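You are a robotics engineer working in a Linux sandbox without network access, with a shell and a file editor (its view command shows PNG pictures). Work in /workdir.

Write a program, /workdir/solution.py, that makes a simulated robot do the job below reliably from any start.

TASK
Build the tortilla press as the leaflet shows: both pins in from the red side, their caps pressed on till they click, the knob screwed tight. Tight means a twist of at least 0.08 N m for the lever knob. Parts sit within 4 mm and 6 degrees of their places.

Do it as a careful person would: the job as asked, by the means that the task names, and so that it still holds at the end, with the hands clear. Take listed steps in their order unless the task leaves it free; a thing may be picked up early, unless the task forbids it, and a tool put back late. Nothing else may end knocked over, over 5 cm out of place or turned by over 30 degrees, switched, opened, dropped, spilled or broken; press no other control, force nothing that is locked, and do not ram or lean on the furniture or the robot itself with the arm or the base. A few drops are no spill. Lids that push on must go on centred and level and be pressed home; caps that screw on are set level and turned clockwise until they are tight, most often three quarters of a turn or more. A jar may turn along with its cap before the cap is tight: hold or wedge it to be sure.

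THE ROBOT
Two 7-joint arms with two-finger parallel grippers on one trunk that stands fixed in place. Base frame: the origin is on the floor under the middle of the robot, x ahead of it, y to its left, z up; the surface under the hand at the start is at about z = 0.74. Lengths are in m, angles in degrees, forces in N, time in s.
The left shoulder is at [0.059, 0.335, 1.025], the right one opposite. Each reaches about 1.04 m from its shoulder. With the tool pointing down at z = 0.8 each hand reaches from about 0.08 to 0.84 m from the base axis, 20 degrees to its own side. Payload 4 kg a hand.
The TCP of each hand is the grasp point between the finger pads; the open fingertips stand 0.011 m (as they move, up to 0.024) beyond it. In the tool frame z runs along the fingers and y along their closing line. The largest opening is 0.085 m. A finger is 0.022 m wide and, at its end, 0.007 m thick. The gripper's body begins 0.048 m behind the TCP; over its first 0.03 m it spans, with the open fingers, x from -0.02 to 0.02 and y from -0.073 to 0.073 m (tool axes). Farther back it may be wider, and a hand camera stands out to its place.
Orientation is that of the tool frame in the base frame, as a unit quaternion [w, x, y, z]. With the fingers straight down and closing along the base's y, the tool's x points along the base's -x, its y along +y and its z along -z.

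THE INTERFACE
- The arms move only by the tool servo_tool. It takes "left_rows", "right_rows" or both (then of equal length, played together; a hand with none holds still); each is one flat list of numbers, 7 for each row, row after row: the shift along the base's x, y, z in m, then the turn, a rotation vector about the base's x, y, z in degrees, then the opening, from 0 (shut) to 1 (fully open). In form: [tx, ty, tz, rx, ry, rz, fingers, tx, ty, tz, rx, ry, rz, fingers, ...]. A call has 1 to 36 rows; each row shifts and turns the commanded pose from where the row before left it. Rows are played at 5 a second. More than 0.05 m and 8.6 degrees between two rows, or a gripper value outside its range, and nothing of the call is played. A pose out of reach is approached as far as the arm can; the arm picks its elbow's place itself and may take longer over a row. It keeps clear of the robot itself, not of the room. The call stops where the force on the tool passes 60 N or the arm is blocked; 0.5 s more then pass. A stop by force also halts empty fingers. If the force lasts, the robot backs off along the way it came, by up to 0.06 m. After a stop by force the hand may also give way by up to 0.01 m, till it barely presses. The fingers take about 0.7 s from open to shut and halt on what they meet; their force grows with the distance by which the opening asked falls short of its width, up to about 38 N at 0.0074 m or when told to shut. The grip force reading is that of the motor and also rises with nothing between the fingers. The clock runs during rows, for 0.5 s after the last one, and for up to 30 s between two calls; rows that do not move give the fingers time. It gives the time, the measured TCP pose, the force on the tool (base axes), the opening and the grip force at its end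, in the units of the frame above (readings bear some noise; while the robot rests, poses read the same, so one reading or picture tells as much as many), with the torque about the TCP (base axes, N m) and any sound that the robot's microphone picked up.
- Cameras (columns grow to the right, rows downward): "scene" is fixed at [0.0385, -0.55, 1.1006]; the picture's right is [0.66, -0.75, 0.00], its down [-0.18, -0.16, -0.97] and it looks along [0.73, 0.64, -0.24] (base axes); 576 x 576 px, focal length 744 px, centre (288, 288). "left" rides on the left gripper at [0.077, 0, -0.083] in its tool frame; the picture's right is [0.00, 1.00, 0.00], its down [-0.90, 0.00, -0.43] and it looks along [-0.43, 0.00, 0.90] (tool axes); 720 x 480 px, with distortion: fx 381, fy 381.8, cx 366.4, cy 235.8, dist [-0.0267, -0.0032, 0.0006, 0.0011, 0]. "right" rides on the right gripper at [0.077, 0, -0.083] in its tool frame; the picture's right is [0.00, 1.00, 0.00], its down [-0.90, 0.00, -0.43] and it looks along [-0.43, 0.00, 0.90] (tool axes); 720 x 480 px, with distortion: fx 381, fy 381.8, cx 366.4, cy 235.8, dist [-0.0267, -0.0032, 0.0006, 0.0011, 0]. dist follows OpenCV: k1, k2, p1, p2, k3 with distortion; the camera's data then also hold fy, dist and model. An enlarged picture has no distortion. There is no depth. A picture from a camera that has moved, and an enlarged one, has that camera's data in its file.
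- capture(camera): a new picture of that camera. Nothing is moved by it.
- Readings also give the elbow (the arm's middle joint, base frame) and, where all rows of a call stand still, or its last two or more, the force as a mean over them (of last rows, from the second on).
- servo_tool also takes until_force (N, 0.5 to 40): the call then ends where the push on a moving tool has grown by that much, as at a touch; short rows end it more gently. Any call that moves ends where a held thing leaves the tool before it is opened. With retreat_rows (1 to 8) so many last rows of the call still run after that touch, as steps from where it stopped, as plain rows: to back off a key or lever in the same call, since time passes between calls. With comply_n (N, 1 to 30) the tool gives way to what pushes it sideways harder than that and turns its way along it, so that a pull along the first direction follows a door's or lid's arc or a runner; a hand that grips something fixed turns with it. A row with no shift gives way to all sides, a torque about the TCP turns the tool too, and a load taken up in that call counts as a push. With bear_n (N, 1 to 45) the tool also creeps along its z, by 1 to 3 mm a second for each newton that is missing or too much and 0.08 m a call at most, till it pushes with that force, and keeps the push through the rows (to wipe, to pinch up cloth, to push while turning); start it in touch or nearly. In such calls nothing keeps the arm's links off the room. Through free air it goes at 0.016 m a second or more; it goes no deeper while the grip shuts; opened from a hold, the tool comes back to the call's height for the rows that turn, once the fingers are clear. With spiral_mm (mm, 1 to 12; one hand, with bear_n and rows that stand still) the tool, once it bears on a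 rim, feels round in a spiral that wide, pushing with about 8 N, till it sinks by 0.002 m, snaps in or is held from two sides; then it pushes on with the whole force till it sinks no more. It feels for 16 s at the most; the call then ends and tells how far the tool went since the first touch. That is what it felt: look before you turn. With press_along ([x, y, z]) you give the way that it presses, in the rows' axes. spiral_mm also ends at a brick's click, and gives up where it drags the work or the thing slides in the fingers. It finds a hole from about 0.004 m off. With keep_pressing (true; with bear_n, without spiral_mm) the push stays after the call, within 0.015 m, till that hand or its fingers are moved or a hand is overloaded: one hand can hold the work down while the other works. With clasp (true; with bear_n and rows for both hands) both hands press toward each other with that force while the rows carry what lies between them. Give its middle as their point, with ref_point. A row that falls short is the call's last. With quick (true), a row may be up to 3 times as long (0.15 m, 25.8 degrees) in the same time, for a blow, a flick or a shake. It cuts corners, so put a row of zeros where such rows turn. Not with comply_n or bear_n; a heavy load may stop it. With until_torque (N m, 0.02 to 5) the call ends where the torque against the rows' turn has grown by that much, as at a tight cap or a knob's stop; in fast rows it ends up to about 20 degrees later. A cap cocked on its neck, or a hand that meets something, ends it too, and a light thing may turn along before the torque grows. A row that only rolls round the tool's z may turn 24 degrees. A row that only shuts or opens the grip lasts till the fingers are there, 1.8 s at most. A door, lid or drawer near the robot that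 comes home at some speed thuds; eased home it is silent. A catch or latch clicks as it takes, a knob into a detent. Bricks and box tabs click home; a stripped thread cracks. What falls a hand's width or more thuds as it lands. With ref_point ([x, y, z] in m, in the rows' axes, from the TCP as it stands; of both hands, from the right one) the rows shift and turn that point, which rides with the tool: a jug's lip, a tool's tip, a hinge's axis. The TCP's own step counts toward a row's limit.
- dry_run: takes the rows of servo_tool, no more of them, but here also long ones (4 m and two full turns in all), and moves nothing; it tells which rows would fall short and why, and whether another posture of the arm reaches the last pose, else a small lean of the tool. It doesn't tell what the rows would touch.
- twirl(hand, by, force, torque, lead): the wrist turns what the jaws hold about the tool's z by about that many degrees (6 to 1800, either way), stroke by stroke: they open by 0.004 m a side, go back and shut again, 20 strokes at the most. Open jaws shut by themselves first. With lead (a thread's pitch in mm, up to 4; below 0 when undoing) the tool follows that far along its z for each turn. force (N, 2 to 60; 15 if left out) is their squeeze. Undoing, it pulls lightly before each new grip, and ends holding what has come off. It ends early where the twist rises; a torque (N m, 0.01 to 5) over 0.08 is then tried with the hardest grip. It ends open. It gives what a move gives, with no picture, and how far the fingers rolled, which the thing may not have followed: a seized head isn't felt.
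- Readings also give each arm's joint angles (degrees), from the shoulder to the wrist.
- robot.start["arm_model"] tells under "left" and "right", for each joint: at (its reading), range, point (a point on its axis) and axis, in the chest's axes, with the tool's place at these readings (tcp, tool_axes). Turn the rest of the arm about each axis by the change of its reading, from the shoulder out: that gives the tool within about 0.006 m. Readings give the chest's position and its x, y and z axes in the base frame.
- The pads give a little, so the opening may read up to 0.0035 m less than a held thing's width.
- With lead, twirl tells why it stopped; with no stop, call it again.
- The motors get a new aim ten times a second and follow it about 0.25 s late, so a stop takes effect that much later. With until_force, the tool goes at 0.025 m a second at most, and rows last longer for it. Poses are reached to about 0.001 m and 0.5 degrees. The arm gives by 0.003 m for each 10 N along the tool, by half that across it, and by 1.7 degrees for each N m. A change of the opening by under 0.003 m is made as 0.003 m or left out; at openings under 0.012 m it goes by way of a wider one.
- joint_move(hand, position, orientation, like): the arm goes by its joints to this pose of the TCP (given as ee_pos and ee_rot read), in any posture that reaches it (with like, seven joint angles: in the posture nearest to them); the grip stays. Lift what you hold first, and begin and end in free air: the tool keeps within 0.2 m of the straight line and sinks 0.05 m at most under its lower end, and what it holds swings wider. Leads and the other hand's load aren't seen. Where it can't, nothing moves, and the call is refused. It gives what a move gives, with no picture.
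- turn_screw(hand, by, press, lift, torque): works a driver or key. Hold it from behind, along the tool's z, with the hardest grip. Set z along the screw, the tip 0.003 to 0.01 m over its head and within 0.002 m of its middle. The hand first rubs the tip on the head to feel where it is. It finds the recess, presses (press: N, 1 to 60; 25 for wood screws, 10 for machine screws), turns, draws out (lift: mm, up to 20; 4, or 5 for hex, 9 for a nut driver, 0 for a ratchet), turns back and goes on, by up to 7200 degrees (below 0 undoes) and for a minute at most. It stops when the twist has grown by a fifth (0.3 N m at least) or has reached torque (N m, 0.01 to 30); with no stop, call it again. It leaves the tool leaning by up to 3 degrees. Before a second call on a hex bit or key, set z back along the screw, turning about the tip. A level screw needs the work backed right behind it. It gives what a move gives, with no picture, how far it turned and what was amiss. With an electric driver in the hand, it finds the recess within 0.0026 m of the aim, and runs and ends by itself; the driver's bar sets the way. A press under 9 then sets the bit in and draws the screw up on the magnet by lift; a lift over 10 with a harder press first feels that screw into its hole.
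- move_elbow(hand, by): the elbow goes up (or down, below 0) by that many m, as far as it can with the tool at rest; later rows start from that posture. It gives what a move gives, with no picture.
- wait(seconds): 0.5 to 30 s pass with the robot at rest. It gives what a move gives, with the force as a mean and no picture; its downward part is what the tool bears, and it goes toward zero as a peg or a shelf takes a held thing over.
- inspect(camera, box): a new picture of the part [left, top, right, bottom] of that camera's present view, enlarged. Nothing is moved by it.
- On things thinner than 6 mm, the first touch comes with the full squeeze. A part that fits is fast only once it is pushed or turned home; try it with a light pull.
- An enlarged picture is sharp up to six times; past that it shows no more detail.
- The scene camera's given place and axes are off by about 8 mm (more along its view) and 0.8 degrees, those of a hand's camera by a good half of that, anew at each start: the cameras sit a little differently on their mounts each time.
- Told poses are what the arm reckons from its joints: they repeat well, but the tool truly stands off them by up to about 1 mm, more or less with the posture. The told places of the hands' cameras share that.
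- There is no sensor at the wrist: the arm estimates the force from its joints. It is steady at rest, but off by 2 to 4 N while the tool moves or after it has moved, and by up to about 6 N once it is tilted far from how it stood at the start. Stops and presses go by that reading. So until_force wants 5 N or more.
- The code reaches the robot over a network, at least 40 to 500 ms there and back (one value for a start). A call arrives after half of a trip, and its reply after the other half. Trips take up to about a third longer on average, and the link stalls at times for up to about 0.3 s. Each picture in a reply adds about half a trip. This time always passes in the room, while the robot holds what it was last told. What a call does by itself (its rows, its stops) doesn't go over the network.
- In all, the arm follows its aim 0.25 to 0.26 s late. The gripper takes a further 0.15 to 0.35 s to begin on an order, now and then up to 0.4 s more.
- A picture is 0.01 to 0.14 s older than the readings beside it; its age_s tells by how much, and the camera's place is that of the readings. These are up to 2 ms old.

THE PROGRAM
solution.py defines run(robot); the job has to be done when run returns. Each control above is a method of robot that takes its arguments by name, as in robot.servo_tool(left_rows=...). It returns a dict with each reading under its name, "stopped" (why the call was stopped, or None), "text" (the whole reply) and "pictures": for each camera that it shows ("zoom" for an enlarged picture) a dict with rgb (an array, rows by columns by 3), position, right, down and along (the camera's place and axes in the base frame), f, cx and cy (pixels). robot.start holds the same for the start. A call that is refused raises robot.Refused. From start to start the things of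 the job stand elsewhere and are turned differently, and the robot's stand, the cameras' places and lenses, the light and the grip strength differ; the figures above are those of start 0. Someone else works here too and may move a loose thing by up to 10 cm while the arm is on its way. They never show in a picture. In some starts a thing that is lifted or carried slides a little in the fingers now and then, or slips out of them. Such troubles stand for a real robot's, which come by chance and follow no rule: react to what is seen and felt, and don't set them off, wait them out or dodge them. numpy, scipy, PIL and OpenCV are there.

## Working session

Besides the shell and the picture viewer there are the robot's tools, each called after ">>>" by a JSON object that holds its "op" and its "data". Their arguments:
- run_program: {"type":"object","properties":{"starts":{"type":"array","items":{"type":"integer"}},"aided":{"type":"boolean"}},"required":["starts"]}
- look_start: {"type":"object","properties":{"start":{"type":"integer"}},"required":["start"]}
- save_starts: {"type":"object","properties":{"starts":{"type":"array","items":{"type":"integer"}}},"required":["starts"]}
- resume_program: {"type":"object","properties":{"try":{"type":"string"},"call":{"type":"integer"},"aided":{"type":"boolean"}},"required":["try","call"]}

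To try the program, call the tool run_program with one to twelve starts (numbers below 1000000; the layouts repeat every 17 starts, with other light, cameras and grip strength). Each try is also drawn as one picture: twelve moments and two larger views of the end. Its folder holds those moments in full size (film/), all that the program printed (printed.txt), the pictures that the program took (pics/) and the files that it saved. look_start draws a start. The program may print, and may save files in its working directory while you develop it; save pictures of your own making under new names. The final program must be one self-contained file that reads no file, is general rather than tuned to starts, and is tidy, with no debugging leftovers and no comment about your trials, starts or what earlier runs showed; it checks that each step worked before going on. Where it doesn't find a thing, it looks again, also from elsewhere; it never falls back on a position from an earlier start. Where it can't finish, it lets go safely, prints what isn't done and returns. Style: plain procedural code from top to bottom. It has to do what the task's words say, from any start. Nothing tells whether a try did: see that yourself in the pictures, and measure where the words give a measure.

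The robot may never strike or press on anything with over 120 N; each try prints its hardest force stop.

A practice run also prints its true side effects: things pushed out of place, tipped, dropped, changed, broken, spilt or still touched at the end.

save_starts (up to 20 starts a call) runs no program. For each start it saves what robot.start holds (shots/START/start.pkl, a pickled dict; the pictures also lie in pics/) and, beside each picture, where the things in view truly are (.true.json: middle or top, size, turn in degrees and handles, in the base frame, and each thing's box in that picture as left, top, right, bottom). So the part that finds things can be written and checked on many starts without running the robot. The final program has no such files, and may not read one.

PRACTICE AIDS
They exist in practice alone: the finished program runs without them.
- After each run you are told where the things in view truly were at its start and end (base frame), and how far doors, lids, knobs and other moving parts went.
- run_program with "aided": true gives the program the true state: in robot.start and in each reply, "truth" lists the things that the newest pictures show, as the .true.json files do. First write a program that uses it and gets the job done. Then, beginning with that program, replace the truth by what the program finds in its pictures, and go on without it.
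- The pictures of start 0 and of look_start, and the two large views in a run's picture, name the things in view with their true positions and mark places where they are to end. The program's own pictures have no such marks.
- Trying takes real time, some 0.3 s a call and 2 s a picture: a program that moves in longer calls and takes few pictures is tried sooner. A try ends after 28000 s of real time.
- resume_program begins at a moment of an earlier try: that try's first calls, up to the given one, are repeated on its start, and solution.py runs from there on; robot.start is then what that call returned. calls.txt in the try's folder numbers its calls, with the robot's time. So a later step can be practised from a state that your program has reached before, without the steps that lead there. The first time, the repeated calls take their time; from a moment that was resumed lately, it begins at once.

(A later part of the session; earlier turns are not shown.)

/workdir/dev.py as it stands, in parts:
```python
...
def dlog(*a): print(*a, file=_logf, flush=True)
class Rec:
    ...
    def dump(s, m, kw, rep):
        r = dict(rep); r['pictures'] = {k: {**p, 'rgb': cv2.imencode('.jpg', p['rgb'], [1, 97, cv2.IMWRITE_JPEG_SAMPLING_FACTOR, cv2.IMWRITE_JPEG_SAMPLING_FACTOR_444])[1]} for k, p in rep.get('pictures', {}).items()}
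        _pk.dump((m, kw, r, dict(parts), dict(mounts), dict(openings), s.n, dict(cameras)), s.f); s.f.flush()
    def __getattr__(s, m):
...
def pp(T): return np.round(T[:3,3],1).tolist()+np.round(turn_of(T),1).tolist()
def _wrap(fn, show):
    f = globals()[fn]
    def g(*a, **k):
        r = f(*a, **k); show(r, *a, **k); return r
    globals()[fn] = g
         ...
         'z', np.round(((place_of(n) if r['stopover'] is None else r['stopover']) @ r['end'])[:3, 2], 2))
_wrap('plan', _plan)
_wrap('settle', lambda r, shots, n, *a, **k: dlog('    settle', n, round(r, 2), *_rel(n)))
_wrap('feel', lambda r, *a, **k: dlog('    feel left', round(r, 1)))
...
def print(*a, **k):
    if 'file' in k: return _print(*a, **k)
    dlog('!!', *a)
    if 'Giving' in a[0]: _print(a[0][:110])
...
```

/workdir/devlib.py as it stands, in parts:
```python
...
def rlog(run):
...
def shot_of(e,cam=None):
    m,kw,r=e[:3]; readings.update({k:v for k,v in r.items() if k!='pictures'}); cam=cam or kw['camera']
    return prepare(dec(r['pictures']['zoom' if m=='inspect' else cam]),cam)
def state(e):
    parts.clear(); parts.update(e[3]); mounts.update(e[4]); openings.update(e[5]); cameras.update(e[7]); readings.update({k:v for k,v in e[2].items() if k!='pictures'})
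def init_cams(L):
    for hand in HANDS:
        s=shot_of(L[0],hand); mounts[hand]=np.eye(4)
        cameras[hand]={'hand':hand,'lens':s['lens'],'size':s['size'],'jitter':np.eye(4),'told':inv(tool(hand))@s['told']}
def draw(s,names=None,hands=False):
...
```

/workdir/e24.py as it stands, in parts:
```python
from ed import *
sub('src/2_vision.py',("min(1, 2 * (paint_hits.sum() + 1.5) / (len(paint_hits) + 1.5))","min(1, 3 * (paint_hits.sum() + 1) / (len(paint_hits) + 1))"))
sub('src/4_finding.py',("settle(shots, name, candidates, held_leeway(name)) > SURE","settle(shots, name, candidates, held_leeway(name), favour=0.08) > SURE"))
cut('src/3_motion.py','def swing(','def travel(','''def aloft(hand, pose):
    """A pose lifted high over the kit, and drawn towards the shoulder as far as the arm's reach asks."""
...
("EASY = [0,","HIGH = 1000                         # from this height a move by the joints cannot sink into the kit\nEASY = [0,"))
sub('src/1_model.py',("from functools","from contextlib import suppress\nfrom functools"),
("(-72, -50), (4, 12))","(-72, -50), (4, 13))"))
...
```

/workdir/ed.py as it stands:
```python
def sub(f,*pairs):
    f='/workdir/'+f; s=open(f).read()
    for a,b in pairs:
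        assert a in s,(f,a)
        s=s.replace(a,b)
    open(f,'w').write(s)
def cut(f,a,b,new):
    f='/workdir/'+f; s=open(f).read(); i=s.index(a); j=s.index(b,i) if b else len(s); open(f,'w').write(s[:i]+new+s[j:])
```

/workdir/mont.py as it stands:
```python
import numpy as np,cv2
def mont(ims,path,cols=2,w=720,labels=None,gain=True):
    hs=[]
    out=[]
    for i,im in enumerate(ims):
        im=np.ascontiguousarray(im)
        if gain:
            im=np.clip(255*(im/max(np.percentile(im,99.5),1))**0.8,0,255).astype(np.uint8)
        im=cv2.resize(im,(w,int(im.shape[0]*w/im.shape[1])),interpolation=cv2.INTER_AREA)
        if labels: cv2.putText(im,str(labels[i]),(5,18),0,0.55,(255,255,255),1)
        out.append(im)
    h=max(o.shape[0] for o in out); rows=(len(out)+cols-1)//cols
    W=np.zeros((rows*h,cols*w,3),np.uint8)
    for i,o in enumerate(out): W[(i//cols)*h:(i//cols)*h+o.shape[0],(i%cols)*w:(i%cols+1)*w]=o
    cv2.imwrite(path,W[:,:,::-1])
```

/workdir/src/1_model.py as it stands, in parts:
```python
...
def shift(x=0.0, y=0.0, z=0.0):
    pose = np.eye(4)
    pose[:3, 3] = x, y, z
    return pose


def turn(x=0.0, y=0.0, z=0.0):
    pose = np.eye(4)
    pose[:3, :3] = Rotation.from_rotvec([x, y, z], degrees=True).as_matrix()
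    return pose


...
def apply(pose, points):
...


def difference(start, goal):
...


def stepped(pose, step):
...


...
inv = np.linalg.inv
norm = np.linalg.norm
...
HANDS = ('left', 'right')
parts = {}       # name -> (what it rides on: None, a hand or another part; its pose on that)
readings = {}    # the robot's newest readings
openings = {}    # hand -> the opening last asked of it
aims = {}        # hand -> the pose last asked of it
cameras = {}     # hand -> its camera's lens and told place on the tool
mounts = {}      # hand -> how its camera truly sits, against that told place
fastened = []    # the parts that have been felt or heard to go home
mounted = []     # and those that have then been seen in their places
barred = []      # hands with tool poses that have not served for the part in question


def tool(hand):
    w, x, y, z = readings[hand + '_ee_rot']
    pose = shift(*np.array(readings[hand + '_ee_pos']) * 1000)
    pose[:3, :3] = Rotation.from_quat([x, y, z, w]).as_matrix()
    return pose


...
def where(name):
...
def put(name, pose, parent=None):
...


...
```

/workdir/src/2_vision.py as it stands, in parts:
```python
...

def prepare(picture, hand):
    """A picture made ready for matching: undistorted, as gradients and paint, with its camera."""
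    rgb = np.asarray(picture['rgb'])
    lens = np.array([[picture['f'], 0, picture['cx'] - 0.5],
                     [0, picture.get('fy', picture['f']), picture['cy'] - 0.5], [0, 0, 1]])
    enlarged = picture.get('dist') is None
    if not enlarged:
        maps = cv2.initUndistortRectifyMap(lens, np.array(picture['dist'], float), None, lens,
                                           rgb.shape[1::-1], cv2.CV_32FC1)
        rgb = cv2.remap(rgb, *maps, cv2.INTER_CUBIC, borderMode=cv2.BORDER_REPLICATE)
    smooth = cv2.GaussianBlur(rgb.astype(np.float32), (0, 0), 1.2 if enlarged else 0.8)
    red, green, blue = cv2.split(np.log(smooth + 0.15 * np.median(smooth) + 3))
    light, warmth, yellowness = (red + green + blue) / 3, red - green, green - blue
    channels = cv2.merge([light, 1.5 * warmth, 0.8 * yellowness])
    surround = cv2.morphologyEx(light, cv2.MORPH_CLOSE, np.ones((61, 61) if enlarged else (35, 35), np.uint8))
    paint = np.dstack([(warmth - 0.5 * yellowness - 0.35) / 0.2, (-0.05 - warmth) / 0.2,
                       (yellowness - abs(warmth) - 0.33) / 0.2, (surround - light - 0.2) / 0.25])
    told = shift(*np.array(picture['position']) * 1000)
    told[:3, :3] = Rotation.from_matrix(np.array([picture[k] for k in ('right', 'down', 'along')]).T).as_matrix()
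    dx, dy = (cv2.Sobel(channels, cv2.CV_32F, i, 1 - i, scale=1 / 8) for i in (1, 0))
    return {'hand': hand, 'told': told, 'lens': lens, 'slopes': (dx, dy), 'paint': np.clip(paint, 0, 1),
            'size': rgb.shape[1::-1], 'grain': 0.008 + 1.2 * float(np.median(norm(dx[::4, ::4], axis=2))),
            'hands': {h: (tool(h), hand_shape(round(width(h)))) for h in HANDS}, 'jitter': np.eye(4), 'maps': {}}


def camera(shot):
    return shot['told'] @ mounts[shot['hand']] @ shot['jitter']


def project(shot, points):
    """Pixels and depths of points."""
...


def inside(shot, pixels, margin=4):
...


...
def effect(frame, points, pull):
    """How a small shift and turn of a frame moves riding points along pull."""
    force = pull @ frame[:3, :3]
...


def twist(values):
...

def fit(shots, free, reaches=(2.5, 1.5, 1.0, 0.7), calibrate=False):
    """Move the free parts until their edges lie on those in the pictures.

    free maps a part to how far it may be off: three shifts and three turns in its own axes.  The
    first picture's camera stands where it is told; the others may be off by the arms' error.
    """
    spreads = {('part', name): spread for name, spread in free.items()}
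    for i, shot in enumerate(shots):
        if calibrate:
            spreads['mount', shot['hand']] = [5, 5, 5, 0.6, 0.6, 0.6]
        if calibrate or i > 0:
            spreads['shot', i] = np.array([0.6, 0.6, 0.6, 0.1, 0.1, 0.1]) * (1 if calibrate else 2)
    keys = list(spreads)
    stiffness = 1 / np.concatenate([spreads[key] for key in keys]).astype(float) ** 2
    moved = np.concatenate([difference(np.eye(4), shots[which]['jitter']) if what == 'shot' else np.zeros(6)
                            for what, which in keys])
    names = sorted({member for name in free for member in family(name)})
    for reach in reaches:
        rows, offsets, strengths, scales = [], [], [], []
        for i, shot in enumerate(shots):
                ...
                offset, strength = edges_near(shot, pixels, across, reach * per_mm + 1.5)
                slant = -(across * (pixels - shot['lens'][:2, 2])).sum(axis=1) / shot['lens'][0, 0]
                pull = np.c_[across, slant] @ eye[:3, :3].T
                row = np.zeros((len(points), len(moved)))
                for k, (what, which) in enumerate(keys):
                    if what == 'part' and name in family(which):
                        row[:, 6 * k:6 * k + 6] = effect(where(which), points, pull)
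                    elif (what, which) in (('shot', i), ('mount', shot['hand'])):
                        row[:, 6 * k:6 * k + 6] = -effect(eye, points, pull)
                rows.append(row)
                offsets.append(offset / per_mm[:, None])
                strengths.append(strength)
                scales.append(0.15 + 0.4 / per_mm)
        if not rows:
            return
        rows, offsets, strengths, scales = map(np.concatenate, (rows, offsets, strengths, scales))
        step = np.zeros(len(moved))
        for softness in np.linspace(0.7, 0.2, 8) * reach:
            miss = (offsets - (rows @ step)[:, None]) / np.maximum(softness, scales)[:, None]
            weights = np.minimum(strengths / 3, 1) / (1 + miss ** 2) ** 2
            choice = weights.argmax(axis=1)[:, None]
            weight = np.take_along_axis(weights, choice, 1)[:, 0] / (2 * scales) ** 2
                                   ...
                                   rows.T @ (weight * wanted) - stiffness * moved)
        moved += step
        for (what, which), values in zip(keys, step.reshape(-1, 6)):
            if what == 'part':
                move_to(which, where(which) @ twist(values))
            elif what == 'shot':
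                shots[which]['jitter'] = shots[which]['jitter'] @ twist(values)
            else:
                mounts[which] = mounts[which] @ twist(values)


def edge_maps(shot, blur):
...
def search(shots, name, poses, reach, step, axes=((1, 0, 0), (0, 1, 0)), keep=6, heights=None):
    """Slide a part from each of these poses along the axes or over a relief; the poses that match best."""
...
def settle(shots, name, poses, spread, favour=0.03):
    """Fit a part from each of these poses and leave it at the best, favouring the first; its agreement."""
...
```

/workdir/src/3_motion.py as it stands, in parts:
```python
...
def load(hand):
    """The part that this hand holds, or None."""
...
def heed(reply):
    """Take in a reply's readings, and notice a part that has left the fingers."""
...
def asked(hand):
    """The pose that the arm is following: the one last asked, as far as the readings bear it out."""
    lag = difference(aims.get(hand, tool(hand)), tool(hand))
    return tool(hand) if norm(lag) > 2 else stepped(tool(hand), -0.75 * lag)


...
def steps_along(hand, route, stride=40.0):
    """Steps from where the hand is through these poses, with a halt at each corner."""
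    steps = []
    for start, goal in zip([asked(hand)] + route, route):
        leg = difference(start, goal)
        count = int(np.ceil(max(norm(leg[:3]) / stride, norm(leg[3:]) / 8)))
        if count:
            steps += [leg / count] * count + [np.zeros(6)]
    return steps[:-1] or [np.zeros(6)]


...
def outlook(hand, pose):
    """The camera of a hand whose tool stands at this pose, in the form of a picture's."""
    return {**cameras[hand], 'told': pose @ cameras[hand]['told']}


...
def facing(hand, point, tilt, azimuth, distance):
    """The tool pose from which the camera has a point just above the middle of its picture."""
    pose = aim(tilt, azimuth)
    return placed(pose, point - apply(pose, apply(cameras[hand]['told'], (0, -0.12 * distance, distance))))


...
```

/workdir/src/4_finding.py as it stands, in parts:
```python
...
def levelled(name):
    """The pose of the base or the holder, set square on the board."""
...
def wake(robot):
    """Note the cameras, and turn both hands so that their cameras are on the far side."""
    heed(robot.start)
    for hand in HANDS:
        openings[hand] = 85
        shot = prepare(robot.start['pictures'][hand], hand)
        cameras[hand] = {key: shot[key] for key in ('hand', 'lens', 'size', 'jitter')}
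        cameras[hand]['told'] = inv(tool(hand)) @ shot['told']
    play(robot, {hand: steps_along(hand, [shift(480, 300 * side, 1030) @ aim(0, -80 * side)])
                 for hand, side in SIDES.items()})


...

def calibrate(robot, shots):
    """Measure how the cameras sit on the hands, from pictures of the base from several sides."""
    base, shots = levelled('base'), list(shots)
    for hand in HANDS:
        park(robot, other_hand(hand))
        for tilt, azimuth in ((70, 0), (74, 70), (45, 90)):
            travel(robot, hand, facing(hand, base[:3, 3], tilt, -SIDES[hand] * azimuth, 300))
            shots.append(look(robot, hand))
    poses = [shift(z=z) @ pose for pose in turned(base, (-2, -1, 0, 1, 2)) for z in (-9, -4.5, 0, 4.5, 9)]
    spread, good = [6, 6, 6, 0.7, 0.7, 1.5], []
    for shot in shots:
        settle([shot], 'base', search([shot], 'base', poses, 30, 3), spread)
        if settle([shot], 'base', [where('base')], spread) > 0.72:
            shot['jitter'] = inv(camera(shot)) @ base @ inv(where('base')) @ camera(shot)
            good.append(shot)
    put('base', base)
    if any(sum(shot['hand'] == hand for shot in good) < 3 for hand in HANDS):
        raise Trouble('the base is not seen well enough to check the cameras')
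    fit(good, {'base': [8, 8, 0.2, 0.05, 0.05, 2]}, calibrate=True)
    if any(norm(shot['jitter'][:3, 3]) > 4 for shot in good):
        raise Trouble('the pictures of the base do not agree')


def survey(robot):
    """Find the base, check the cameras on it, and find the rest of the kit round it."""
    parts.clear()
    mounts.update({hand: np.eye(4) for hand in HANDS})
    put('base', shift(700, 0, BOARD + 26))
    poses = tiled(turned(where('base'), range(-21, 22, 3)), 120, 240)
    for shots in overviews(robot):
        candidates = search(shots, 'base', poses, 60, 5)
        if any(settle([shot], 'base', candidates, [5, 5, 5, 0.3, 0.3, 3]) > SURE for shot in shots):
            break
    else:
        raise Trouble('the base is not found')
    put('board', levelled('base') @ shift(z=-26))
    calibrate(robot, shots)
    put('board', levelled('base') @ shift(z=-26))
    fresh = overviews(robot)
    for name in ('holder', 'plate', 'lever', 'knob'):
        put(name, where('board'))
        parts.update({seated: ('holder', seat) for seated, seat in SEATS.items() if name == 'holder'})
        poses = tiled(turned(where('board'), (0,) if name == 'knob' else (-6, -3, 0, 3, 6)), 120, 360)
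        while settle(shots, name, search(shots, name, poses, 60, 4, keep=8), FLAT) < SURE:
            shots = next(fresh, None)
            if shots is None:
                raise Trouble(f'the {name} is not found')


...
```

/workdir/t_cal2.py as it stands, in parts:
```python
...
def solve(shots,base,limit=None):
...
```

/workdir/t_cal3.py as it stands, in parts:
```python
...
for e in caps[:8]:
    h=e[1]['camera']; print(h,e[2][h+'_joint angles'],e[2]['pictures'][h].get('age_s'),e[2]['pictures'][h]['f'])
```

View /workdir/pics/m0.png

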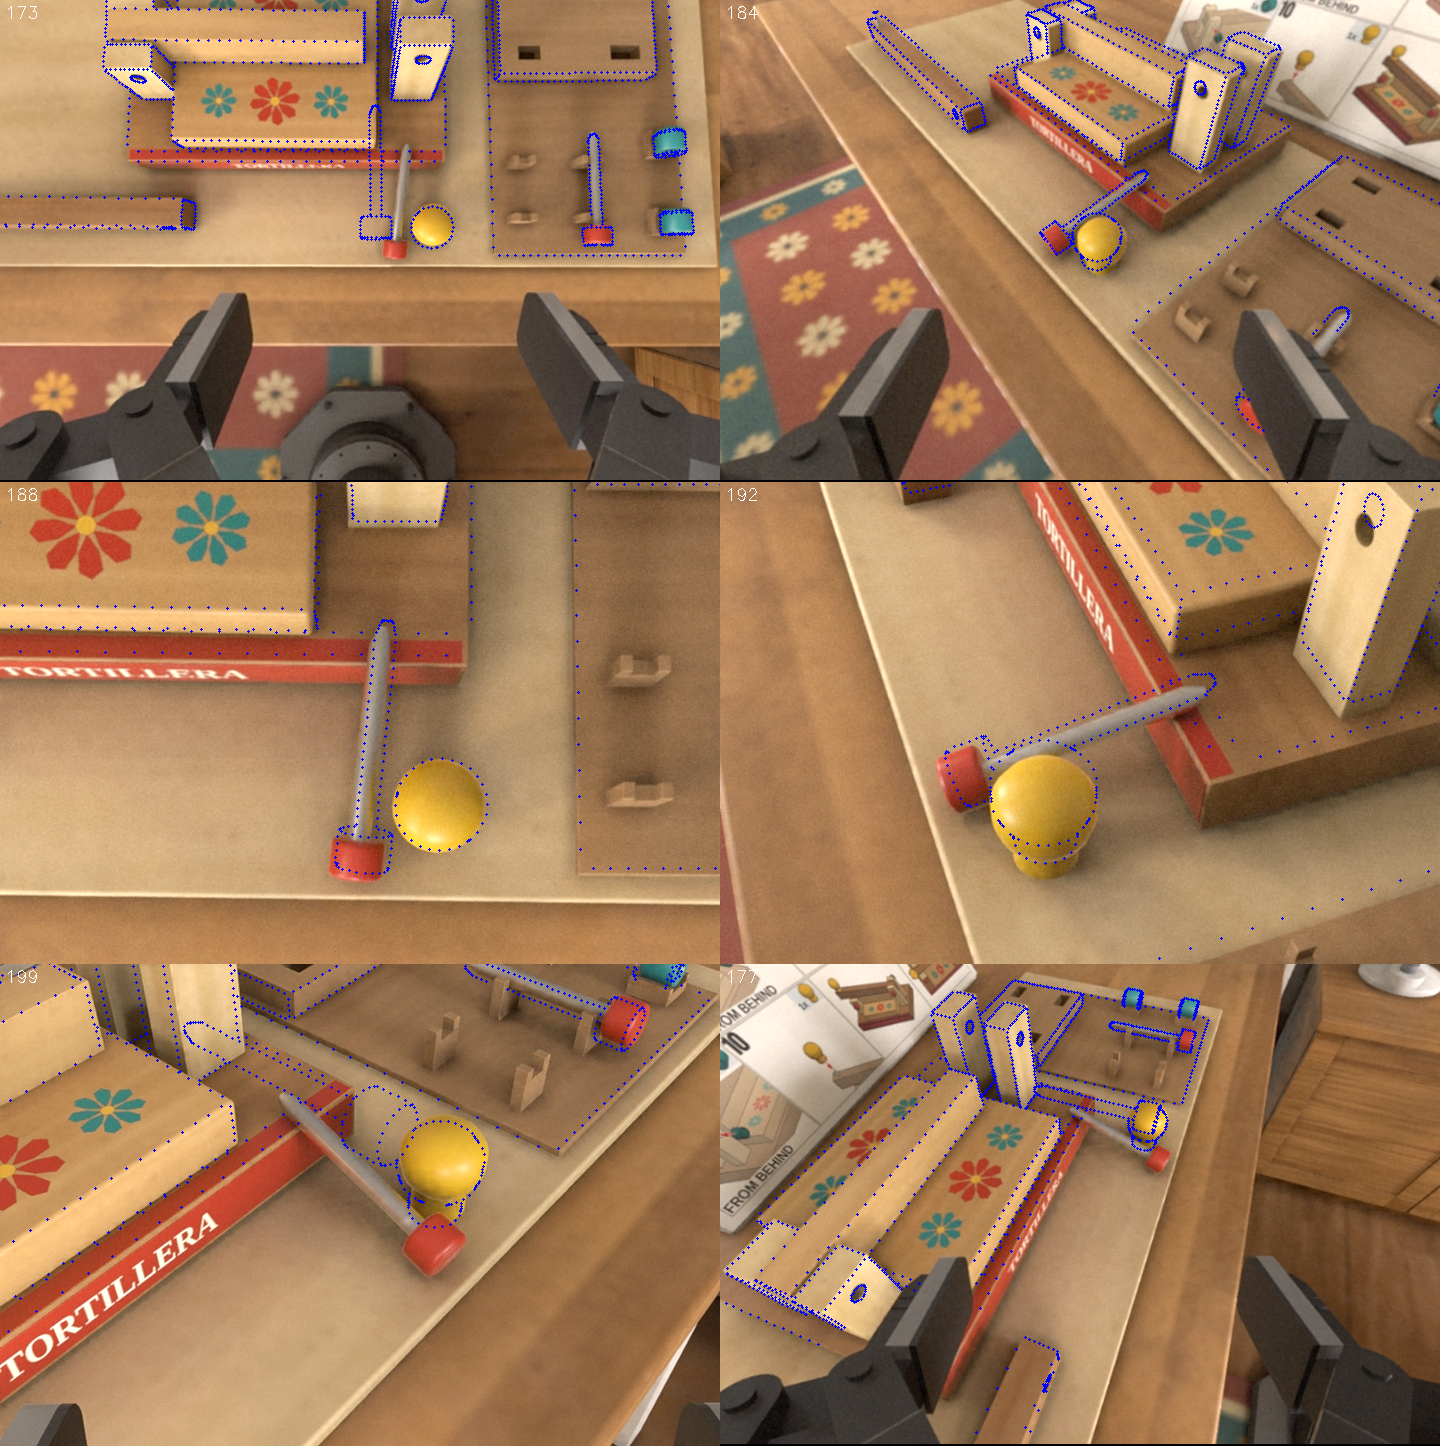

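```bash
cd /workdir && cat > t_cal4.py <<'E'
from devlib import *
r=sys.argv[1]; tb=shift(*map(float,sys.argv[2:4]),774)
L=rlog(r); n=0
for e in L:
    if e[0]!='capture' or e[6]>int(sys.argv[4]): continue
    state(e)
    if 'holder' not in parts: mounts.update(L[60][4]); parts.clear()
    s=shot_of(e); h=s['hand']
    if any(p in HANDS for p,_ in parts.values()): continue
    put('base',tb)
    if not inside(s,project(s,apply(tb,[(0,98,0),(0,-98,0)]))[0]).all(): continue
    sp=[6,6,6,.7,.7,1.5]
    settle([s],'base',search([s],'base',[shift(z=z)@tb for z in (-4,0,4)],9,1.5),sp); sc=settle([s],'base',[where('base')],sp)
    if sc<0.78: continue
    d=difference(tb,where('base'))
    print(e[6],h[0],round(sc,2),np.round(d[:3],1).tolist(),np.round(d[3:],2).tolist(),np.round(e[2][h+'_joint angles']).astype(int).tolist())
E
python t_cal4.py 030_start48 710 70 290 | sort -k2,2 -s; echo; python t_cal4.py 029_start46 710 70 130 | sort -k2,2 -s
```

```text
3 l 0.88 [1.4, -0.0, -0.8] [-0.08, 0.04, -0.29] [12, 22, -3, 97, 12, 37, -23]
9 l 0.86 [1.4, -0.6, -0.3] [0.07, 0.05, -0.56] [62, 53, 8, 131, -55, -67, -6]
13 l 0.92 [0.2, -0.0, 0.9] [-0.06, -0.06, -0.39] [-56, 92, -73, 87, 5, 37, 97]
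17 l 0.94 [0.0, -1.1, -0.5] [0.22, 0.14, -0.34] [-26, 72, -68, 48, 18, 75, 80]
154 l 0.92 [1.1, -0.9, 0.1] [-0.05, -0.54, -0.29] [7, 64, -34, 40, 20, 76, 65]
173 l 0.9 [2.9, -0.5, -1.7] [-0.45, 0.72, -0.43] [58, 28, 18, 97, 21, 36, -59]
177 l 0.88 [1.0, -1.3, 1.0] [-0.02, 0.48, -0.36] [-52, 71, -70, 112, 13, 14, 73]
203 l 0.92 [2.4, 0.4, -1.3] [-0.22, 0.58, -0.36] [44, 28, 14, 95, 17, 33, -45]
207 l 0.87 [0.5, -0.7, 0.9] [0.0, 0.45, -0.36] [-53, 75, -71, 95, 11, 32, 78]
266 l 0.92 [2.8, -0.1, -1.5] [-0.38, 0.86, -0.46] [59, 28, 19, 97, 20, 36, -58]
270 l 0.89 [1.1, -1.6, 1.0] [0.04, 0.27, -0.3] [-52, 71, -70, 112, 11, 15, 75]
24 r 0.88 [3.1, -3.7, 2.5] [0.19, -0.5, -0.55] [64, 55, -2, 109, -72, -66, 17]
28 r 0.85 [0.4, -1.1, -4.2] [-0.05, 0.18, -0.29] [-44, 92, -74, 95, 5, 18, 93]
32 r 0.79 [0.9, -1.5, -0.2] [0.31, 0.48, -0.21] [-15, 71, -68, 49, 20, 67, 70]
155 r 0.88 [1.4, -2.2, -0.6] [-0.15, 0.32, -0.56] [-14, 59, -32, 115, 48, -46, 11]
184 r 0.82 [3.3, -4.0, -2.5] [-0.08, -0.12, -0.62] [-26, 54, -28, 141, 43, -55, 26]
214 r 0.89 [2.4, -3.3, -1.3] [-0.12, 0.16, -0.68] [-14, 53, -29, 128, 35, -49, 19]
277 r 0.83 [3.3, -3.9, -2.6] [0.06, -0.14, -0.5] [-26, 54, -29, 141, 44, -55, 26]

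3 l 0.88 [1.4, 1.8, 0.4] [-0.6, 0.43, -0.22] [1, 23, -18, 97, 23, 39, -32]
9 l 0.92 [0.6, -0.3, -0.5] [0.09, 0.18, -0.03] [62, 52, 6, 132, -56, -68, -6]
13 l 0.92 [0.4, -0.4, -0.1] [-0.13, 0.13, -0.23] [-58, 92, -74, 89, 7, 36, 96]
17 l 0.84 [0.7, -0.8, -0.4] [-0.07, 0.14, -0.21] [-28, 71, -69, 51, 18, 74, 79]
24 r 0.93 [1.0, 0.1, -0.0] [0.04, 0.1, 0.04] [66, 54, -2, 108, -74, -66, 18]
28 r 0.94 [1.0, -0.5, -0.3] [0.04, -0.08, -0.04] [-44, 93, -74, 96, 8, 16, 91]
32 r 0.89 [0.7, -1.2, -0.2] [0.12, -0.04, -0.08] [-16, 71, -68, 52, 20, 65, 69]
```

```bash
cd /workdir && cat > t_jo.py <<'E'
from devlib import *
from scipy.optimize import least_squares
r=sys.argv[1]; tb=shift(*map(float,sys.argv[2:4]),774)
L=rlog(r); AM=L[0][2]['arm_model']
if len(sys.argv)>5: print(str(AM['left'])[:900])
def axes(h,q):
    T=np.eye(4); out=[]
    for j,a in zip(AM[h]['joints'],q):
        p=np.array(j['point'])*1000+(0,0,1024.8); ax=np.array(j['axis'],float)
        out.append((apply(T,p),T[:3,:3]@ax)); T=T@shift(*p)@turn(*ax*(a-j['at']))@shift(*-p)
    return out
def corr(h,q,dq):
    C=np.eye(4)
    for (p,a),d in zip(axes(h,q),dq): C=C@shift(*p)@turn(*a*d)@shift(*-p)
    return C
V={h:[] for h in HANDS}
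for e in L:
    if e[0]!='capture' or e[6]>int(sys.argv[4]): continue
    state(e)
    if 'holder' not in parts: mounts.update(L[60][4]); parts.clear()
    s=shot_of(e); h=s['hand']
    if any(p in HANDS for p,_ in parts.values()): continue
    put('base',tb)
    if not inside(s,project(s,apply(tb,[(0,98,0),(0,-98,0)]))[0]).all(): continue
    sp=[6,6,6,.7,.7,1.5]
    settle([s],'base',search([s],'base',[shift(z=z)@tb for z in (-4,0,4)],9,1.5),sp); sc=settle([s],'base',[where('base')],sp)
    if sc>0.78: V[h].append((e[6],e[2][h+'_joint angles'],camera(s),inv(camera(s))@where('base')))
for h in HANDS:
    def res(x):
        return np.concatenate([difference(tb,corr(h,q,x[:6])@cam@twist(x[6:])@rel)/(.4,.4,.5,.25,.25,.08) for _,q,cam,rel in V[h]]+[x[:6]/.3,x[6:]/(5,5,5,.6,.6,.6)])
    x=least_squares(res,np.zeros(12)).x; print(h,x.round(2))
    for n,q,cam,rel in V[h]: print('  ',n,difference(tb,corr(h,q,x[:6])@cam@twist(x[6:])@rel).round(2).tolist())
E
python t_jo.py 030_start48 710 70 290 show 2>&1 | tail -32
```

```text
    x=least_squares(res,np.zeros(12)).x; print(h,x.round(2))
      ~~~~~~~~~~~~~^^^^^^^^^^^^^^^^^^
    return func(*args, **kwargs)
    vector_fun = VectorFunction(
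        fun_wrapped,
    ...<6 lines>...
        workers=workers
    )
    self._update_fun()
    ~~~~~~~~~~~~~~~~^^
    self.f = self.fun_wrapped(xp_copy(self.x))
             ~~~~~~~~~~~~~~~~^^^^^^^^^^^^^^^^^
    return np.atleast_1d(self.fun(x))
                         ~~~~~~~~^^^
    return self.f(x, *self.args, **self.kwargs)
           ~~~~~~^^^^^^^^^^^^^^^^^^^^^^^^^^^^^^
  File "/workdir/t_jo.py", line 30, in res
    return np.concatenate([difference(tb,corr(h,q,x[:6])@cam@twist(x[6:])@rel)/(.4,.4,.5,.25,.25,.08) for _,q,cam,rel in V[h]]+[x[:6]/.3,x[6:]/(5,5,5,.6,.6,.6)])
                                         ~~~~^^^^^^^^^^^
  File "/workdir/t_jo.py", line 14, in corr
    for (p,a),d in zip(axes(h,q),dq): C=C@shift(*p)@turn(*a*d)@shift(*-p)
                       ~~~~^^^^^
  File "/workdir/t_jo.py", line 8, in axes
    for j,a in zip(AM[h]['joints'],q):
                   ~~~~~^^^^^^^^^^
KeyError: 'joints'
```

```bash
cd /workdir && python -c "
import pickle
s=pickle.load(open('shots/0/start.pkl','rb')); print(s['arm_model']['left']); print(s['arm_model'].keys()); print([k for k in s if k not in('pictures',)])"
```

```text
{'at': [-5.39, 18.75, -23.66, 80.95, 7.51, 81.91, 161.76], 'range': [[-175.0, 175.0], [-126.0, 126.0], [-175.0, 175.0], [2.0, 145.0], [-175.0, 175.0], [-117.0, 117.0], [-175.0, 175.0]], 'point': [[0.06, 0.33, -0.1284], [0.0595, 0.3354, 0.0], [0.1262, 0.3481, 0.1992], [0.1917, 0.3484, 0.3993], [0.3858, 0.2779, 0.3705], [0.4854, 0.245, 0.3555], [0.4852, 0.2449, 0.1881]], 'axis': [[0.0, 0.0, -1.0], [-0.094, 0.9956, 0.0], [0.32, 0.0302, 0.9469], [0.2922, 0.9476, -0.129], [0.9404, -0.3092, -0.1418], [0.3124, 0.9499, 0.0004], [-0.0008, 0.0007, -1.0]], 'slides': [False, False, False, False, False, False, False], 'tcp': [0.4851, 0.245, 0.046], 'tool_axes':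 [[-1.0, -0.0007, 0.0008], [-0.0007, 1.0, 0.0006], [-0.0008, 0.0007, -1.0]]}
dict_keys(['left', 'right'])
['stopped', 'text', 'clock', 'left_ee_pos', 'left_ee_rot', 'left_contact_force', 'left_ft_torque', 'left_grip_width', 'left_grip_force', 'left_joint angles', 'left_elbow', 'right_ee_pos', 'right_ee_rot', 'right_contact_force', 'right_ft_torque', 'right_grip_width', 'right_grip_force', 'right_joint angles', 'right_elbow', 'chest position', 'chest axes', 'arm_model']
```

```bash
cd /workdir && python - <<'E'
from ed import *
sub('t_jo.py',("""    for j,a in zip(AM[h]['joints'],q):
        p=np.array(j['point'])*1000+(0,0,1024.8); ax=np.array(j['axis'],float)
        out.append((apply(T,p),T[:3,:3]@ax)); T=T@shift(*p)@turn(*ax*(a-j['at']))@shift(*-p)""",
"""    for p,ax,at,a in zip(AM[h]['point'],AM[h]['axis'],AM[h]['at'],q):
        p=np.array(p)*1000+(0,0,1024.8); ax=np.array(ax,float)
        out.append((apply(T,p),T[:3,:3]@ax)); T=T@shift(*p)@turn(*ax*(a-at))@shift(*-p)"""))
E
python t_jo.py 030_start48 710 70 290 2>&1 | tail -22
```

```text
left [ 0.09 -0.09  0.04  0.03 -0.08  0.02  1.34  3.19  0.05  0.28 -0.32 -0.35]
   3 [0.4, -0.09, -0.44, 0.18, -0.27, 0.04]
   9 [-0.02, -0.28, -0.5, -0.01, -0.28, -0.07]
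   13 [-0.33, 0.25, -0.04, -0.31, -0.08, -0.03]
   17 [0.01, -0.63, -0.24, -0.05, -0.06, -0.01]
   154 [0.45, 0.03, 1.46, -0.36, -0.96, -0.11]
   173 [0.19, -0.1, -0.35, -0.25, 0.44, -0.06]
   177 [-0.27, 0.3, -0.08, -0.21, 0.38, 0.03]
   203 [0.19, 0.23, -0.39, -0.02, 0.28, 0.01]
   207 [-0.15, 0.2, 0.13, -0.2, 0.33, 0.02]
   266 [0.06, 0.38, -0.21, -0.19, 0.58, -0.09]
   270 [-0.15, -0.01, -0.11, -0.15, 0.17, 0.08]
right [ 0.08  0.24 -0.21 -0.08  0.3   0.26  1.25 -1.27 -2.1   0.07  0.1  -0.12]
   24 [-0.07, -0.13, 0.21, -0.04, -0.17, 0.03]
   28 [0.03, 0.03, -0.28, 0.13, -0.15, 0.04]
   32 [0.29, -0.38, 0.33, 0.31, 0.52, 0.13]
   155 [-0.58, -0.04, 0.45, -0.18, 0.28, -0.1]
   184 [0.35, 0.25, -0.25, 0.02, -0.16, -0.05]
   214 [-0.19, 0.03, -0.09, -0.11, 0.18, -0.12]
   277 [0.37, 0.35, -0.24, 0.16, -0.18, 0.08]
```

```bash
cd /workdir && cp -r src src_030 && python - <<'E'
from ed import *
sub('src/1_model.py',
("""mounts = {}      # hand -> how its camera truly sits, against that told place
""","""mounts = {}      # hand -> how its camera truly sits, against that told place
arms = {}        # hand -> the pivot, the axis and the reading of its first six joints at the start
zeros = {}       # hand -> by how much those joints truly stand off their readings
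"""),
("""def tool(hand):
    w, x, y, z = readings[hand + '_ee_rot']
    pose = shift(*np.array(readings[hand + '_ee_pos']) * 1000)
    pose[:3, :3] = Rotation.from_quat([x, y, z, w]).as_matrix()
    return pose
""","""def told(hand):
    \"\"\"The tool's pose as the arm reckons it.\"\"\"
    w, x, y, z = readings[hand + '_ee_rot']
    pose = shift(*np.array(readings[hand + '_ee_pos']) * 1000)
    pose[:3, :3] = Rotation.from_quat([x, y, z, w]).as_matrix()
    return pose


@lru_cache(maxsize=64)
def joints(hand, angles):
    \"\"\"The pivots and the axes of an arm's first six joints at these readings.\"\"\"
    pose, found = np.eye(4), []
    for (pivot, axis, start), angle in zip(arms[hand], angles):
        found.append((apply(pose, pivot), pose[:3, :3] @ axis))
        pose = pose @ shift(*pivot) @ turn(*axis * (angle - start)) @ shift(*-pivot)
    return np.array(found).transpose(1, 0, 2)


def posture(hand):
    return joints(hand, tuple(readings[hand + '_joint angles']))


def bend(posture, angles):
    \"\"\"How a hand moves when the joints of its arm turn by these small angles.\"\"\"
    pivots, axes = posture
    return shift(*np.radians(angles) @ np.cross(pivots, axes)) @ turn(*angles @ axes)


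def tool(hand):
    return bend(posture(hand), zeros[hand]) @ told(hand)
"""))
sub('src/2_vision.py',
("""    told = shift(*np.array(picture['position']) * 1000)
    told[:3, :3] = Rotation.from_matrix(np.array([picture[k] for k in ('right', 'down', 'along')]).T).as_matrix()
""","""    place = shift(*np.array(picture['position']) * 1000)
    place[:3, :3] = Rotation.from_matrix(np.array([picture[k] for k in ('right', 'down', 'along')]).T).as_matrix()
"""),
("""    return {'hand': hand, 'told': told, 'lens': lens, 'slopes': (dx, dy), 'paint': np.clip(paint, 0, 1),
""","""    return {'hand': hand, 'posture': posture(hand), 'place': bend(posture(hand), zeros[hand]) @ place,
            'lens': lens, 'slopes': (dx, dy), 'paint': np.clip(paint, 0, 1),
"""),
("shot['told'] @ mounts","shot['place'] @ mounts"),
("""            spreads['mount', shot['hand']] = [5, 5, 5, 0.6, 0.6, 0.6]
""","""            spreads['mount', shot['hand']] = [5, 5, 5, 0.6, 0.6, 0.6]
            spreads['zeros', shot['hand']] = [ZS] * 6
"""),
("np.array([0.6, 0.6, 0.6, 0.1, 0.1, 0.1]) * (1 if calibrate else 2)","np.array([0.6, 0.6, 0.6, 0.1, 0.1, 0.1]) * (JS if calibrate else 2)"),
("""                        row[:, 6 * k:6 * k + 6] = -effect(eye, points, pull)
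""","""                        row[:, 6 * k:6 * k + 6] = -effect(eye, points, pull)
                    elif (what, which) == ('zeros', shot['hand']):
                        pivots, axes = shot['posture']
                        row[:, 6 * k:6 * k + 6] = -np.radians(np.cross(points, pull) @ axes.T
                                                              + pull @ np.cross(pivots, axes).T)
"""),
("""            else:
                mounts[which] = mounts[which] @ twist(values)
""","""            elif what == 'mount':
                mounts[which] = mounts[which] @ twist(values)
            else:
                zeros[which] = zeros[which] + values
                for shot in shots:
                    shot['place'] = bend(shot['posture'], values * (shot['hand'] == which)) @ shot['place']
"""),
("def prepare(picture, hand):","ZS, JS = 0.12, 0.5\n\n\ndef prepare(picture, hand):"))
sub('src/3_motion.py',
("""    lag = difference(aims.get(hand, tool(hand)), tool(hand))
    return tool(hand) if norm(lag) > 2 else stepped(tool(hand), -0.75 * lag)
""","""    lag = difference(aims.get(hand, told(hand)), told(hand))
    return told(hand) if norm(lag) > 2 else stepped(told(hand), -0.75 * lag)
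"""),
("zip([asked(hand)] + route, route)","zip([tool(hand) @ inv(told(hand)) @ asked(hand)] + route, route)"),
("{**cameras[hand], 'told': pose @ cameras[hand]['told']}","{**cameras[hand], 'place': pose @ cameras[hand]['place']}"),
("apply(cameras[hand]['told'],","apply(cameras[hand]['place'],"))
sub('src/4_finding.py',
('''    """Note the cameras, and turn both hands so that their cameras are on the far side."""
    heed(robot.start)
    for hand in HANDS:
        openings[hand] = 85
        shot''','''    """Note the arms and the cameras, and turn both hands so that their cameras are on the far side."""
    heed(robot.start)
    for hand in HANDS:
        model = robot.start['arm_model'][hand]
        pivots = (np.array(model['point']) + readings['chest position']) * 1000
        arms[hand] = list(zip(pivots, np.array(model['axis']), model['at']))[:6]
        openings[hand], zeros[hand] = 85, np.zeros(6)
    for hand in HANDS:
        shot'''),
("cameras[hand]['told'] = inv(tool(hand)) @ shot['told']","cameras[hand]['place'] = inv(tool(hand)) @ shot['place']"),
('"""Measure how the cameras sit on the hands, from pictures of the base from several sides."""','"""Measure how the cameras sit and how the joints stand off, from pictures of the base from several sides."""'),
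("""    mounts.update({hand: np.eye(4) for hand in HANDS})
""","""    for hand in HANDS:
        mounts[hand], zeros[hand] = np.eye(4), np.zeros(6)
"""))
sub('devlib.py',
("""def state(e):
    parts.clear(); parts.update(e[3]); mounts.update(e[4]); openings.update(e[5]); cameras.update(e[7]);""",
"""def state(e):
    zeros.update(e[8] if len(e)>8 else {h:np.zeros(6) for h in HANDS})
    parts.clear(); parts.update(e[3]); mounts.update(e[4]); openings.update(e[5]); cameras.update({h:{**c,'place':c.get('place',c.get('told'))} for h,c in e[7].items()});"""),
("    R={}\n","""    R={}; joints.cache_clear()
    for h in HANDS:
        if 'arm_model' in out[0][2]:
            m=out[0][2]['arm_model'][h]; arms[h]=list(zip((np.array(m['point'])+out[0][2]['chest position'])*1000,np.array(m['axis']),m['at']))[:6]
        zeros[h]=np.zeros(6)
"""),
("'told':inv(tool(hand))@s['told']","'place':inv(tool(hand))@s['place']"))
sub('dev.py',("s.n, dict(cameras)), s.f)","s.n, dict(cameras), dict(zeros)), s.f)"),
("_wrap('plan', _plan)","_wrap('plan', _plan)\n_wrap('calibrate', lambda r, robot, shots: dlog('    calibrated', pp(where('base')), {h: (pp(mounts[h]), zeros[h].round(2).tolist()) for h in HANDS}))"))
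E
python - <<'E'
import pickle,glob
print(sorted({str(pickle.load(open(f,'rb'))['chest axes'])+str(pickle.load(open(f,'rb'))['chest position']) for f in glob.glob('/workdir/shots/*/start.pkl')}))
E
cat > t_cal5.py <<'E'
"""held-out views: measured once (camera-to-base), judged under several calibrations"""
from t_cal2 import *
import t_cal2, devlib, os
G=fit.__globals__
for r in sys.argv[1:]:
    L=rlog(r); caps=[e for e in L if e[0]=='capture']
    f=f'pics/ho_{r}.pkl'
    if not os.path.exists(f):
        V=[]; seen=set()
        for e in caps[8:]:
            if 'knob' not in e[3] or e[6]>330: continue
            state(e); h=e[1]['camera']; key=(h,*np.round(np.array(e[2][h+'_joint angles'])/12))
            if key in seen: continue
            s=shot_of(e); tb=levelled('base')
            if not inside(s,project(s,apply(tb,[(0,98,0),(0,-98,0)]))[0]).all() or load(h): continue
            sp=[6,6,6,.7,.7,1.5]
            settle([s],'base',[tb]+search([s],'base',[shift(z=z)@tb for z in (-4,0,4)],9,1.5,keep=2),sp); sc=settle([s],'base',[where('base')],sp)
            if sc>0.8: V.append((h,posture(h),s['place'],inv(camera(s))@where('base'))); seen.add(key)
        pickle.dump(V,open(f,'wb'))
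    V=pickle.load(open(f,'rb')); out=[]
    parts.clear(); init_cams(L); openings.update(left=85,right=85)
    for h in HANDS: zeros[h]=np.zeros(6)
    base=caps[2][3]['base'][1]; put('base',base); base=levelled('base'); put('board',base@shift(z=-26))
    shots=[shot_of(e) for e in caps[:8]]
    G['ZS'],G['JS']=1e-4,1
    keep=G['fit']; G['fit']=lambda *a,**k: None if k.get('calibrate') else keep(*a,**k); t_cal2.fit=G['fit']
    sc,good=solve(shots,base); G['fit']=t_cal2.fit=keep
    for zs,js in ((1e-4,1),(.06,.5),(.12,.5),(.12,1),(.12,.25),(.2,.5)):
        G['ZS'],G['JS']=zs,js; put('base',base); g=[dict(s) for s in good]
        for h in HANDS: mounts[h],zeros[h]=np.eye(4),np.zeros(6)
        fit(g,{'base':[8,8,.2,.05,.05,2]},calibrate=True)
        D=np.array([difference(where('base'),bend(q,zeros[h])@pl@mounts[h]@rel) for h,q,pl,rel in V])
        d=norm(D[:,:3],axis=1); out.append(f'{np.sqrt((d**2).mean()):.2f}/{d.max():.1f}')
        if (zs,js)==(.12,.5): z=np.abs(np.r_[zeros['left'],zeros['right']]).max(); b=pp(where('base'))
    print(r,len(V),*out,'zmax',round(z,2),b[:2],b[5],flush=True)
E
(python t_cal5.py 030_start48 029_start4{3,4,5,6,7,9} 029_start5{0,1,2,3,4} > a.txt 2>&1 & python t_cal5.py $(ls runs | grep '^025') > b.txt 2>&1; wait); cat a.txt b.txt
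```

```text
['[[1.0, 0.0, 0.0], [0.0, 1.0, 0.0], [0.0, 0.0, 1.0]][-0.0, -0.0, 1.0247]', '[[1.0, 0.0, 0.0], [0.0, 1.0, 0.0], [0.0, 0.0, 1.0]][-0.0, -0.0, 1.0249]', '[[1.0, 0.0, 0.0], [0.0, 1.0, 0.0], [0.0, 0.0, 1.0]][-0.0, 0.0, 1.0249]', '[[1.0, 0.0, 0.0], [0.0, 1.0, 0.0], [0.0, 0.0, 1.0]][-0.0, 0.0001, 1.025]', '[[1.0, 0.0, 0.0], [0.0, 1.0, 0.0], [0.0, 0.0, 1.0]][-0.0001, -0.0, 1.0248]', '[[1.0, 0.0, 0.0], [0.0, 1.0, 0.0], [0.0, 0.0, 1.0]][-0.0001, 0.0, 1.025]', '[[1.0, 0.0, 0.0], [0.0, 1.0, 0.0], [0.0, 0.0, 1.0]][-0.0001, 0.0001, 1.0247]', '[[1.0, 0.0, 0.0], [0.0, 1.0, 0.0], [0.0, 0.0, 1.0]][-0.0001, 0.0001, 1.0248]', '[[1.0, 0.0, 0.0], [0.0, 1.0, 0.0], [0.0, 0.0, 1.0]][-0.0002, -0.0001, 1.0249]', '[[1.0, 0.0, 0.0], [0.0, 1.0, 0.0], [0.0, 0.0, 1.0]][-0.0002, -0.0002, 1.0248]', '[[1.0, 0.0, 0.0], [0.0, 1.0, 0.0], [0.0, 0.0, 1.0]][0.0, -0.0, 1.0247]', '[[1.0, 0.0, 0.0], [0.0, 1.0, 0.0], [0.0, 0.0, 1.0]][0.0, -0.0, 1.0248]', '[[1.0, 0.0, 0.0], [0.0, 1.0, 0.0], [0.0, 0.0, 1.0]][0.0001, -0.0, 1.0248]', '[[1.0, 0.0, 0.0], [0.0, 1.0, 0.0], [0.0, 0.0, 1.0]][0.0001, -0.0001, 1.0248]', '[[1.0, 0.0, 0.0], [0.0, 1.0, 0.0], [0.0, 0.0, 1.0]][0.0001, 0.0001, 1.0247]', '[[1.0, 0.0, 0.0], [0.0, 1.0, 0.0], [0.0, 0.0, 1.0]][0.0002, 0.0002, 1.0249]']
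030_start48 11 2.42/4.5 1.37/2.3 0.91/1.4 1.02/1.7 0.94/1.5 0.85/1.4 zmax 0.25 [710.2, 69.6] -0.2
029_start43 10 1.01/1.9 1.00/1.8 1.01/1.8 1.02/1.8 1.01/1.7 1.02/1.8 zmax 0.05 [711.7, 69.9] -0.1
029_start44 8 1.09/1.8 0.98/1.6 0.91/1.5 0.92/1.5 0.90/1.5 0.87/1.4 zmax 0.07 [713.2, 53.4] -0.6
029_start45 11 1.21/2.2 1.19/2.2 1.16/2.1 1.17/2.1 1.20/2.3 1.14/2.1 zmax 0.06 [710.0, 70.3] -0.1
029_start46 9 1.47/3.5 1.33/3.2 1.28/3.1 1.29/3.1 1.29/3.2 1.26/3.1 zmax 0.09 [711.1, 69.1] -0.1
029_start47 10 0.97/2.3 0.98/2.3 0.99/2.2 0.95/2.2 1.04/2.4 0.99/2.2 zmax 0.06 [710.5, 70.4] -0.1
029_start49 11 1.73/3.4 1.46/3.0 1.50/3.4 1.57/3.4 1.42/3.3 1.46/3.4 zmax 0.14 [711.3, 70.1] -0.0
029_start50 12 1.06/1.9 1.06/1.8 1.06/1.7 1.06/1.6 1.07/1.8 1.06/1.6 zmax 0.08 [719.2, 58.6] -1.9
029_start51 9 0.76/1.1 0.74/1.1 0.78/1.1 0.72/1.1 0.83/1.2 0.86/1.4 zmax 0.06 [712.2, 69.8] 0.6
029_start52 10 0.95/2.1 0.92/2.1 0.98/2.2 0.99/2.2 0.98/2.1 1.10/2.2 zmax 0.1 [710.1, 69.5] -0.2
029_start53 10 1.27/2.0 0.97/1.5 0.81/1.3 0.91/1.3 0.80/1.3 0.75/1.2 zmax 0.16 [710.5, 69.0] -0.1
029_start54 11 1.07/1.7 1.01/1.8 0.99/1.7 1.01/1.8 0.97/1.7 1.03/1.9 zmax 0.16 [708.4, 62.2] -0.0
025_start31 10 1.71/3.0 1.37/2.4 1.32/2.1 1.33/2.1 1.37/2.2 1.32/2.0 zmax 0.08 [710.3, 69.2] -0.1
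025_start32 9 1.16/2.0 1.10/2.0 1.07/1.9 1.04/1.8 1.11/2.0 1.05/1.9 zmax 0.07 [710.5, 70.9] -0.2
025_start33 14 1.09/1.8 1.01/1.7 1.07/1.7 1.03/1.7 1.16/1.7 1.17/1.8 zmax 0.11 [719.3, 59.6] -1.9
025_start34 10 1.12/1.8 1.02/1.6 0.99/1.6 1.00/1.6 0.97/1.5 0.99/1.6 zmax 0.12 [712.0, 70.2] 0.6
025_start35 13 1.19/2.0 1.03/1.8 1.00/1.8 1.01/1.8 1.02/1.9 0.98/1.8 zmax 0.08 [710.9, 70.9] -0.0
025_start36 9 1.49/2.1 1.21/1.8 1.10/1.8 1.16/1.9 1.12/1.7 1.12/1.8 zmax 0.12 [710.7, 70.4] -0.2
025_start37 7 1.55/3.1 1.55/3.3 1.52/3.3 1.53/3.3 1.52/3.4 1.49/3.4 zmax 0.09 [708.0, 61.8] 0.0
025_start38 10 1.06/2.1 1.02/1.9 0.99/1.8 1.00/1.8 1.01/1.9 0.98/1.8 zmax 0.08 [710.7, 69.4] -0.1
025_start39 10 1.29/2.5 1.25/2.3 1.27/2.2 1.24/2.2 1.33/2.3 1.32/2.2 zmax 0.06 [712.6, 34.9] 0.0
025_start40 9 1.40/3.0 1.29/2.7 1.33/2.9 1.42/2.9 1.27/2.8 1.32/2.9 zmax 0.07 [711.1, 69.3] -0.0
025_start41 11 1.65/2.8 1.57/2.7 1.58/2.7 1.55/2.6 1.61/2.7 1.57/2.8 zmax 0.09 [710.1, 71.3] -0.3
025_start42 8 0.94/1.6 0.85/1.7 0.84/1.6 0.84/1.7 0.85/1.6 0.85/1.6 zmax 0.08 [711.9, 47.9] 0.0
```

```bash
cd /workdir && python - <<'E'
from ed import *
sub('src/2_vision.py',("ZS, JS = 0.12, 0.5\n\n\n",""),("[ZS] * 6","[0.12] * 6"),("np.array([0.6, 0.6, 0.6, 0.1, 0.1, 0.1]) * (JS if calibrate else 2)","np.array([1.2, 1.2, 1.2, 0.2, 0.2, 0.2]) / (3 if calibrate else 1)"))
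sub('src/4_finding.py',("norm(shot['jitter'][:3, 3]) > 4","norm(shot['jitter'][:3, 3]) > 2.5"))
E
python v.py 029_start50 254 257 264 265
```

```text
(no output)
```

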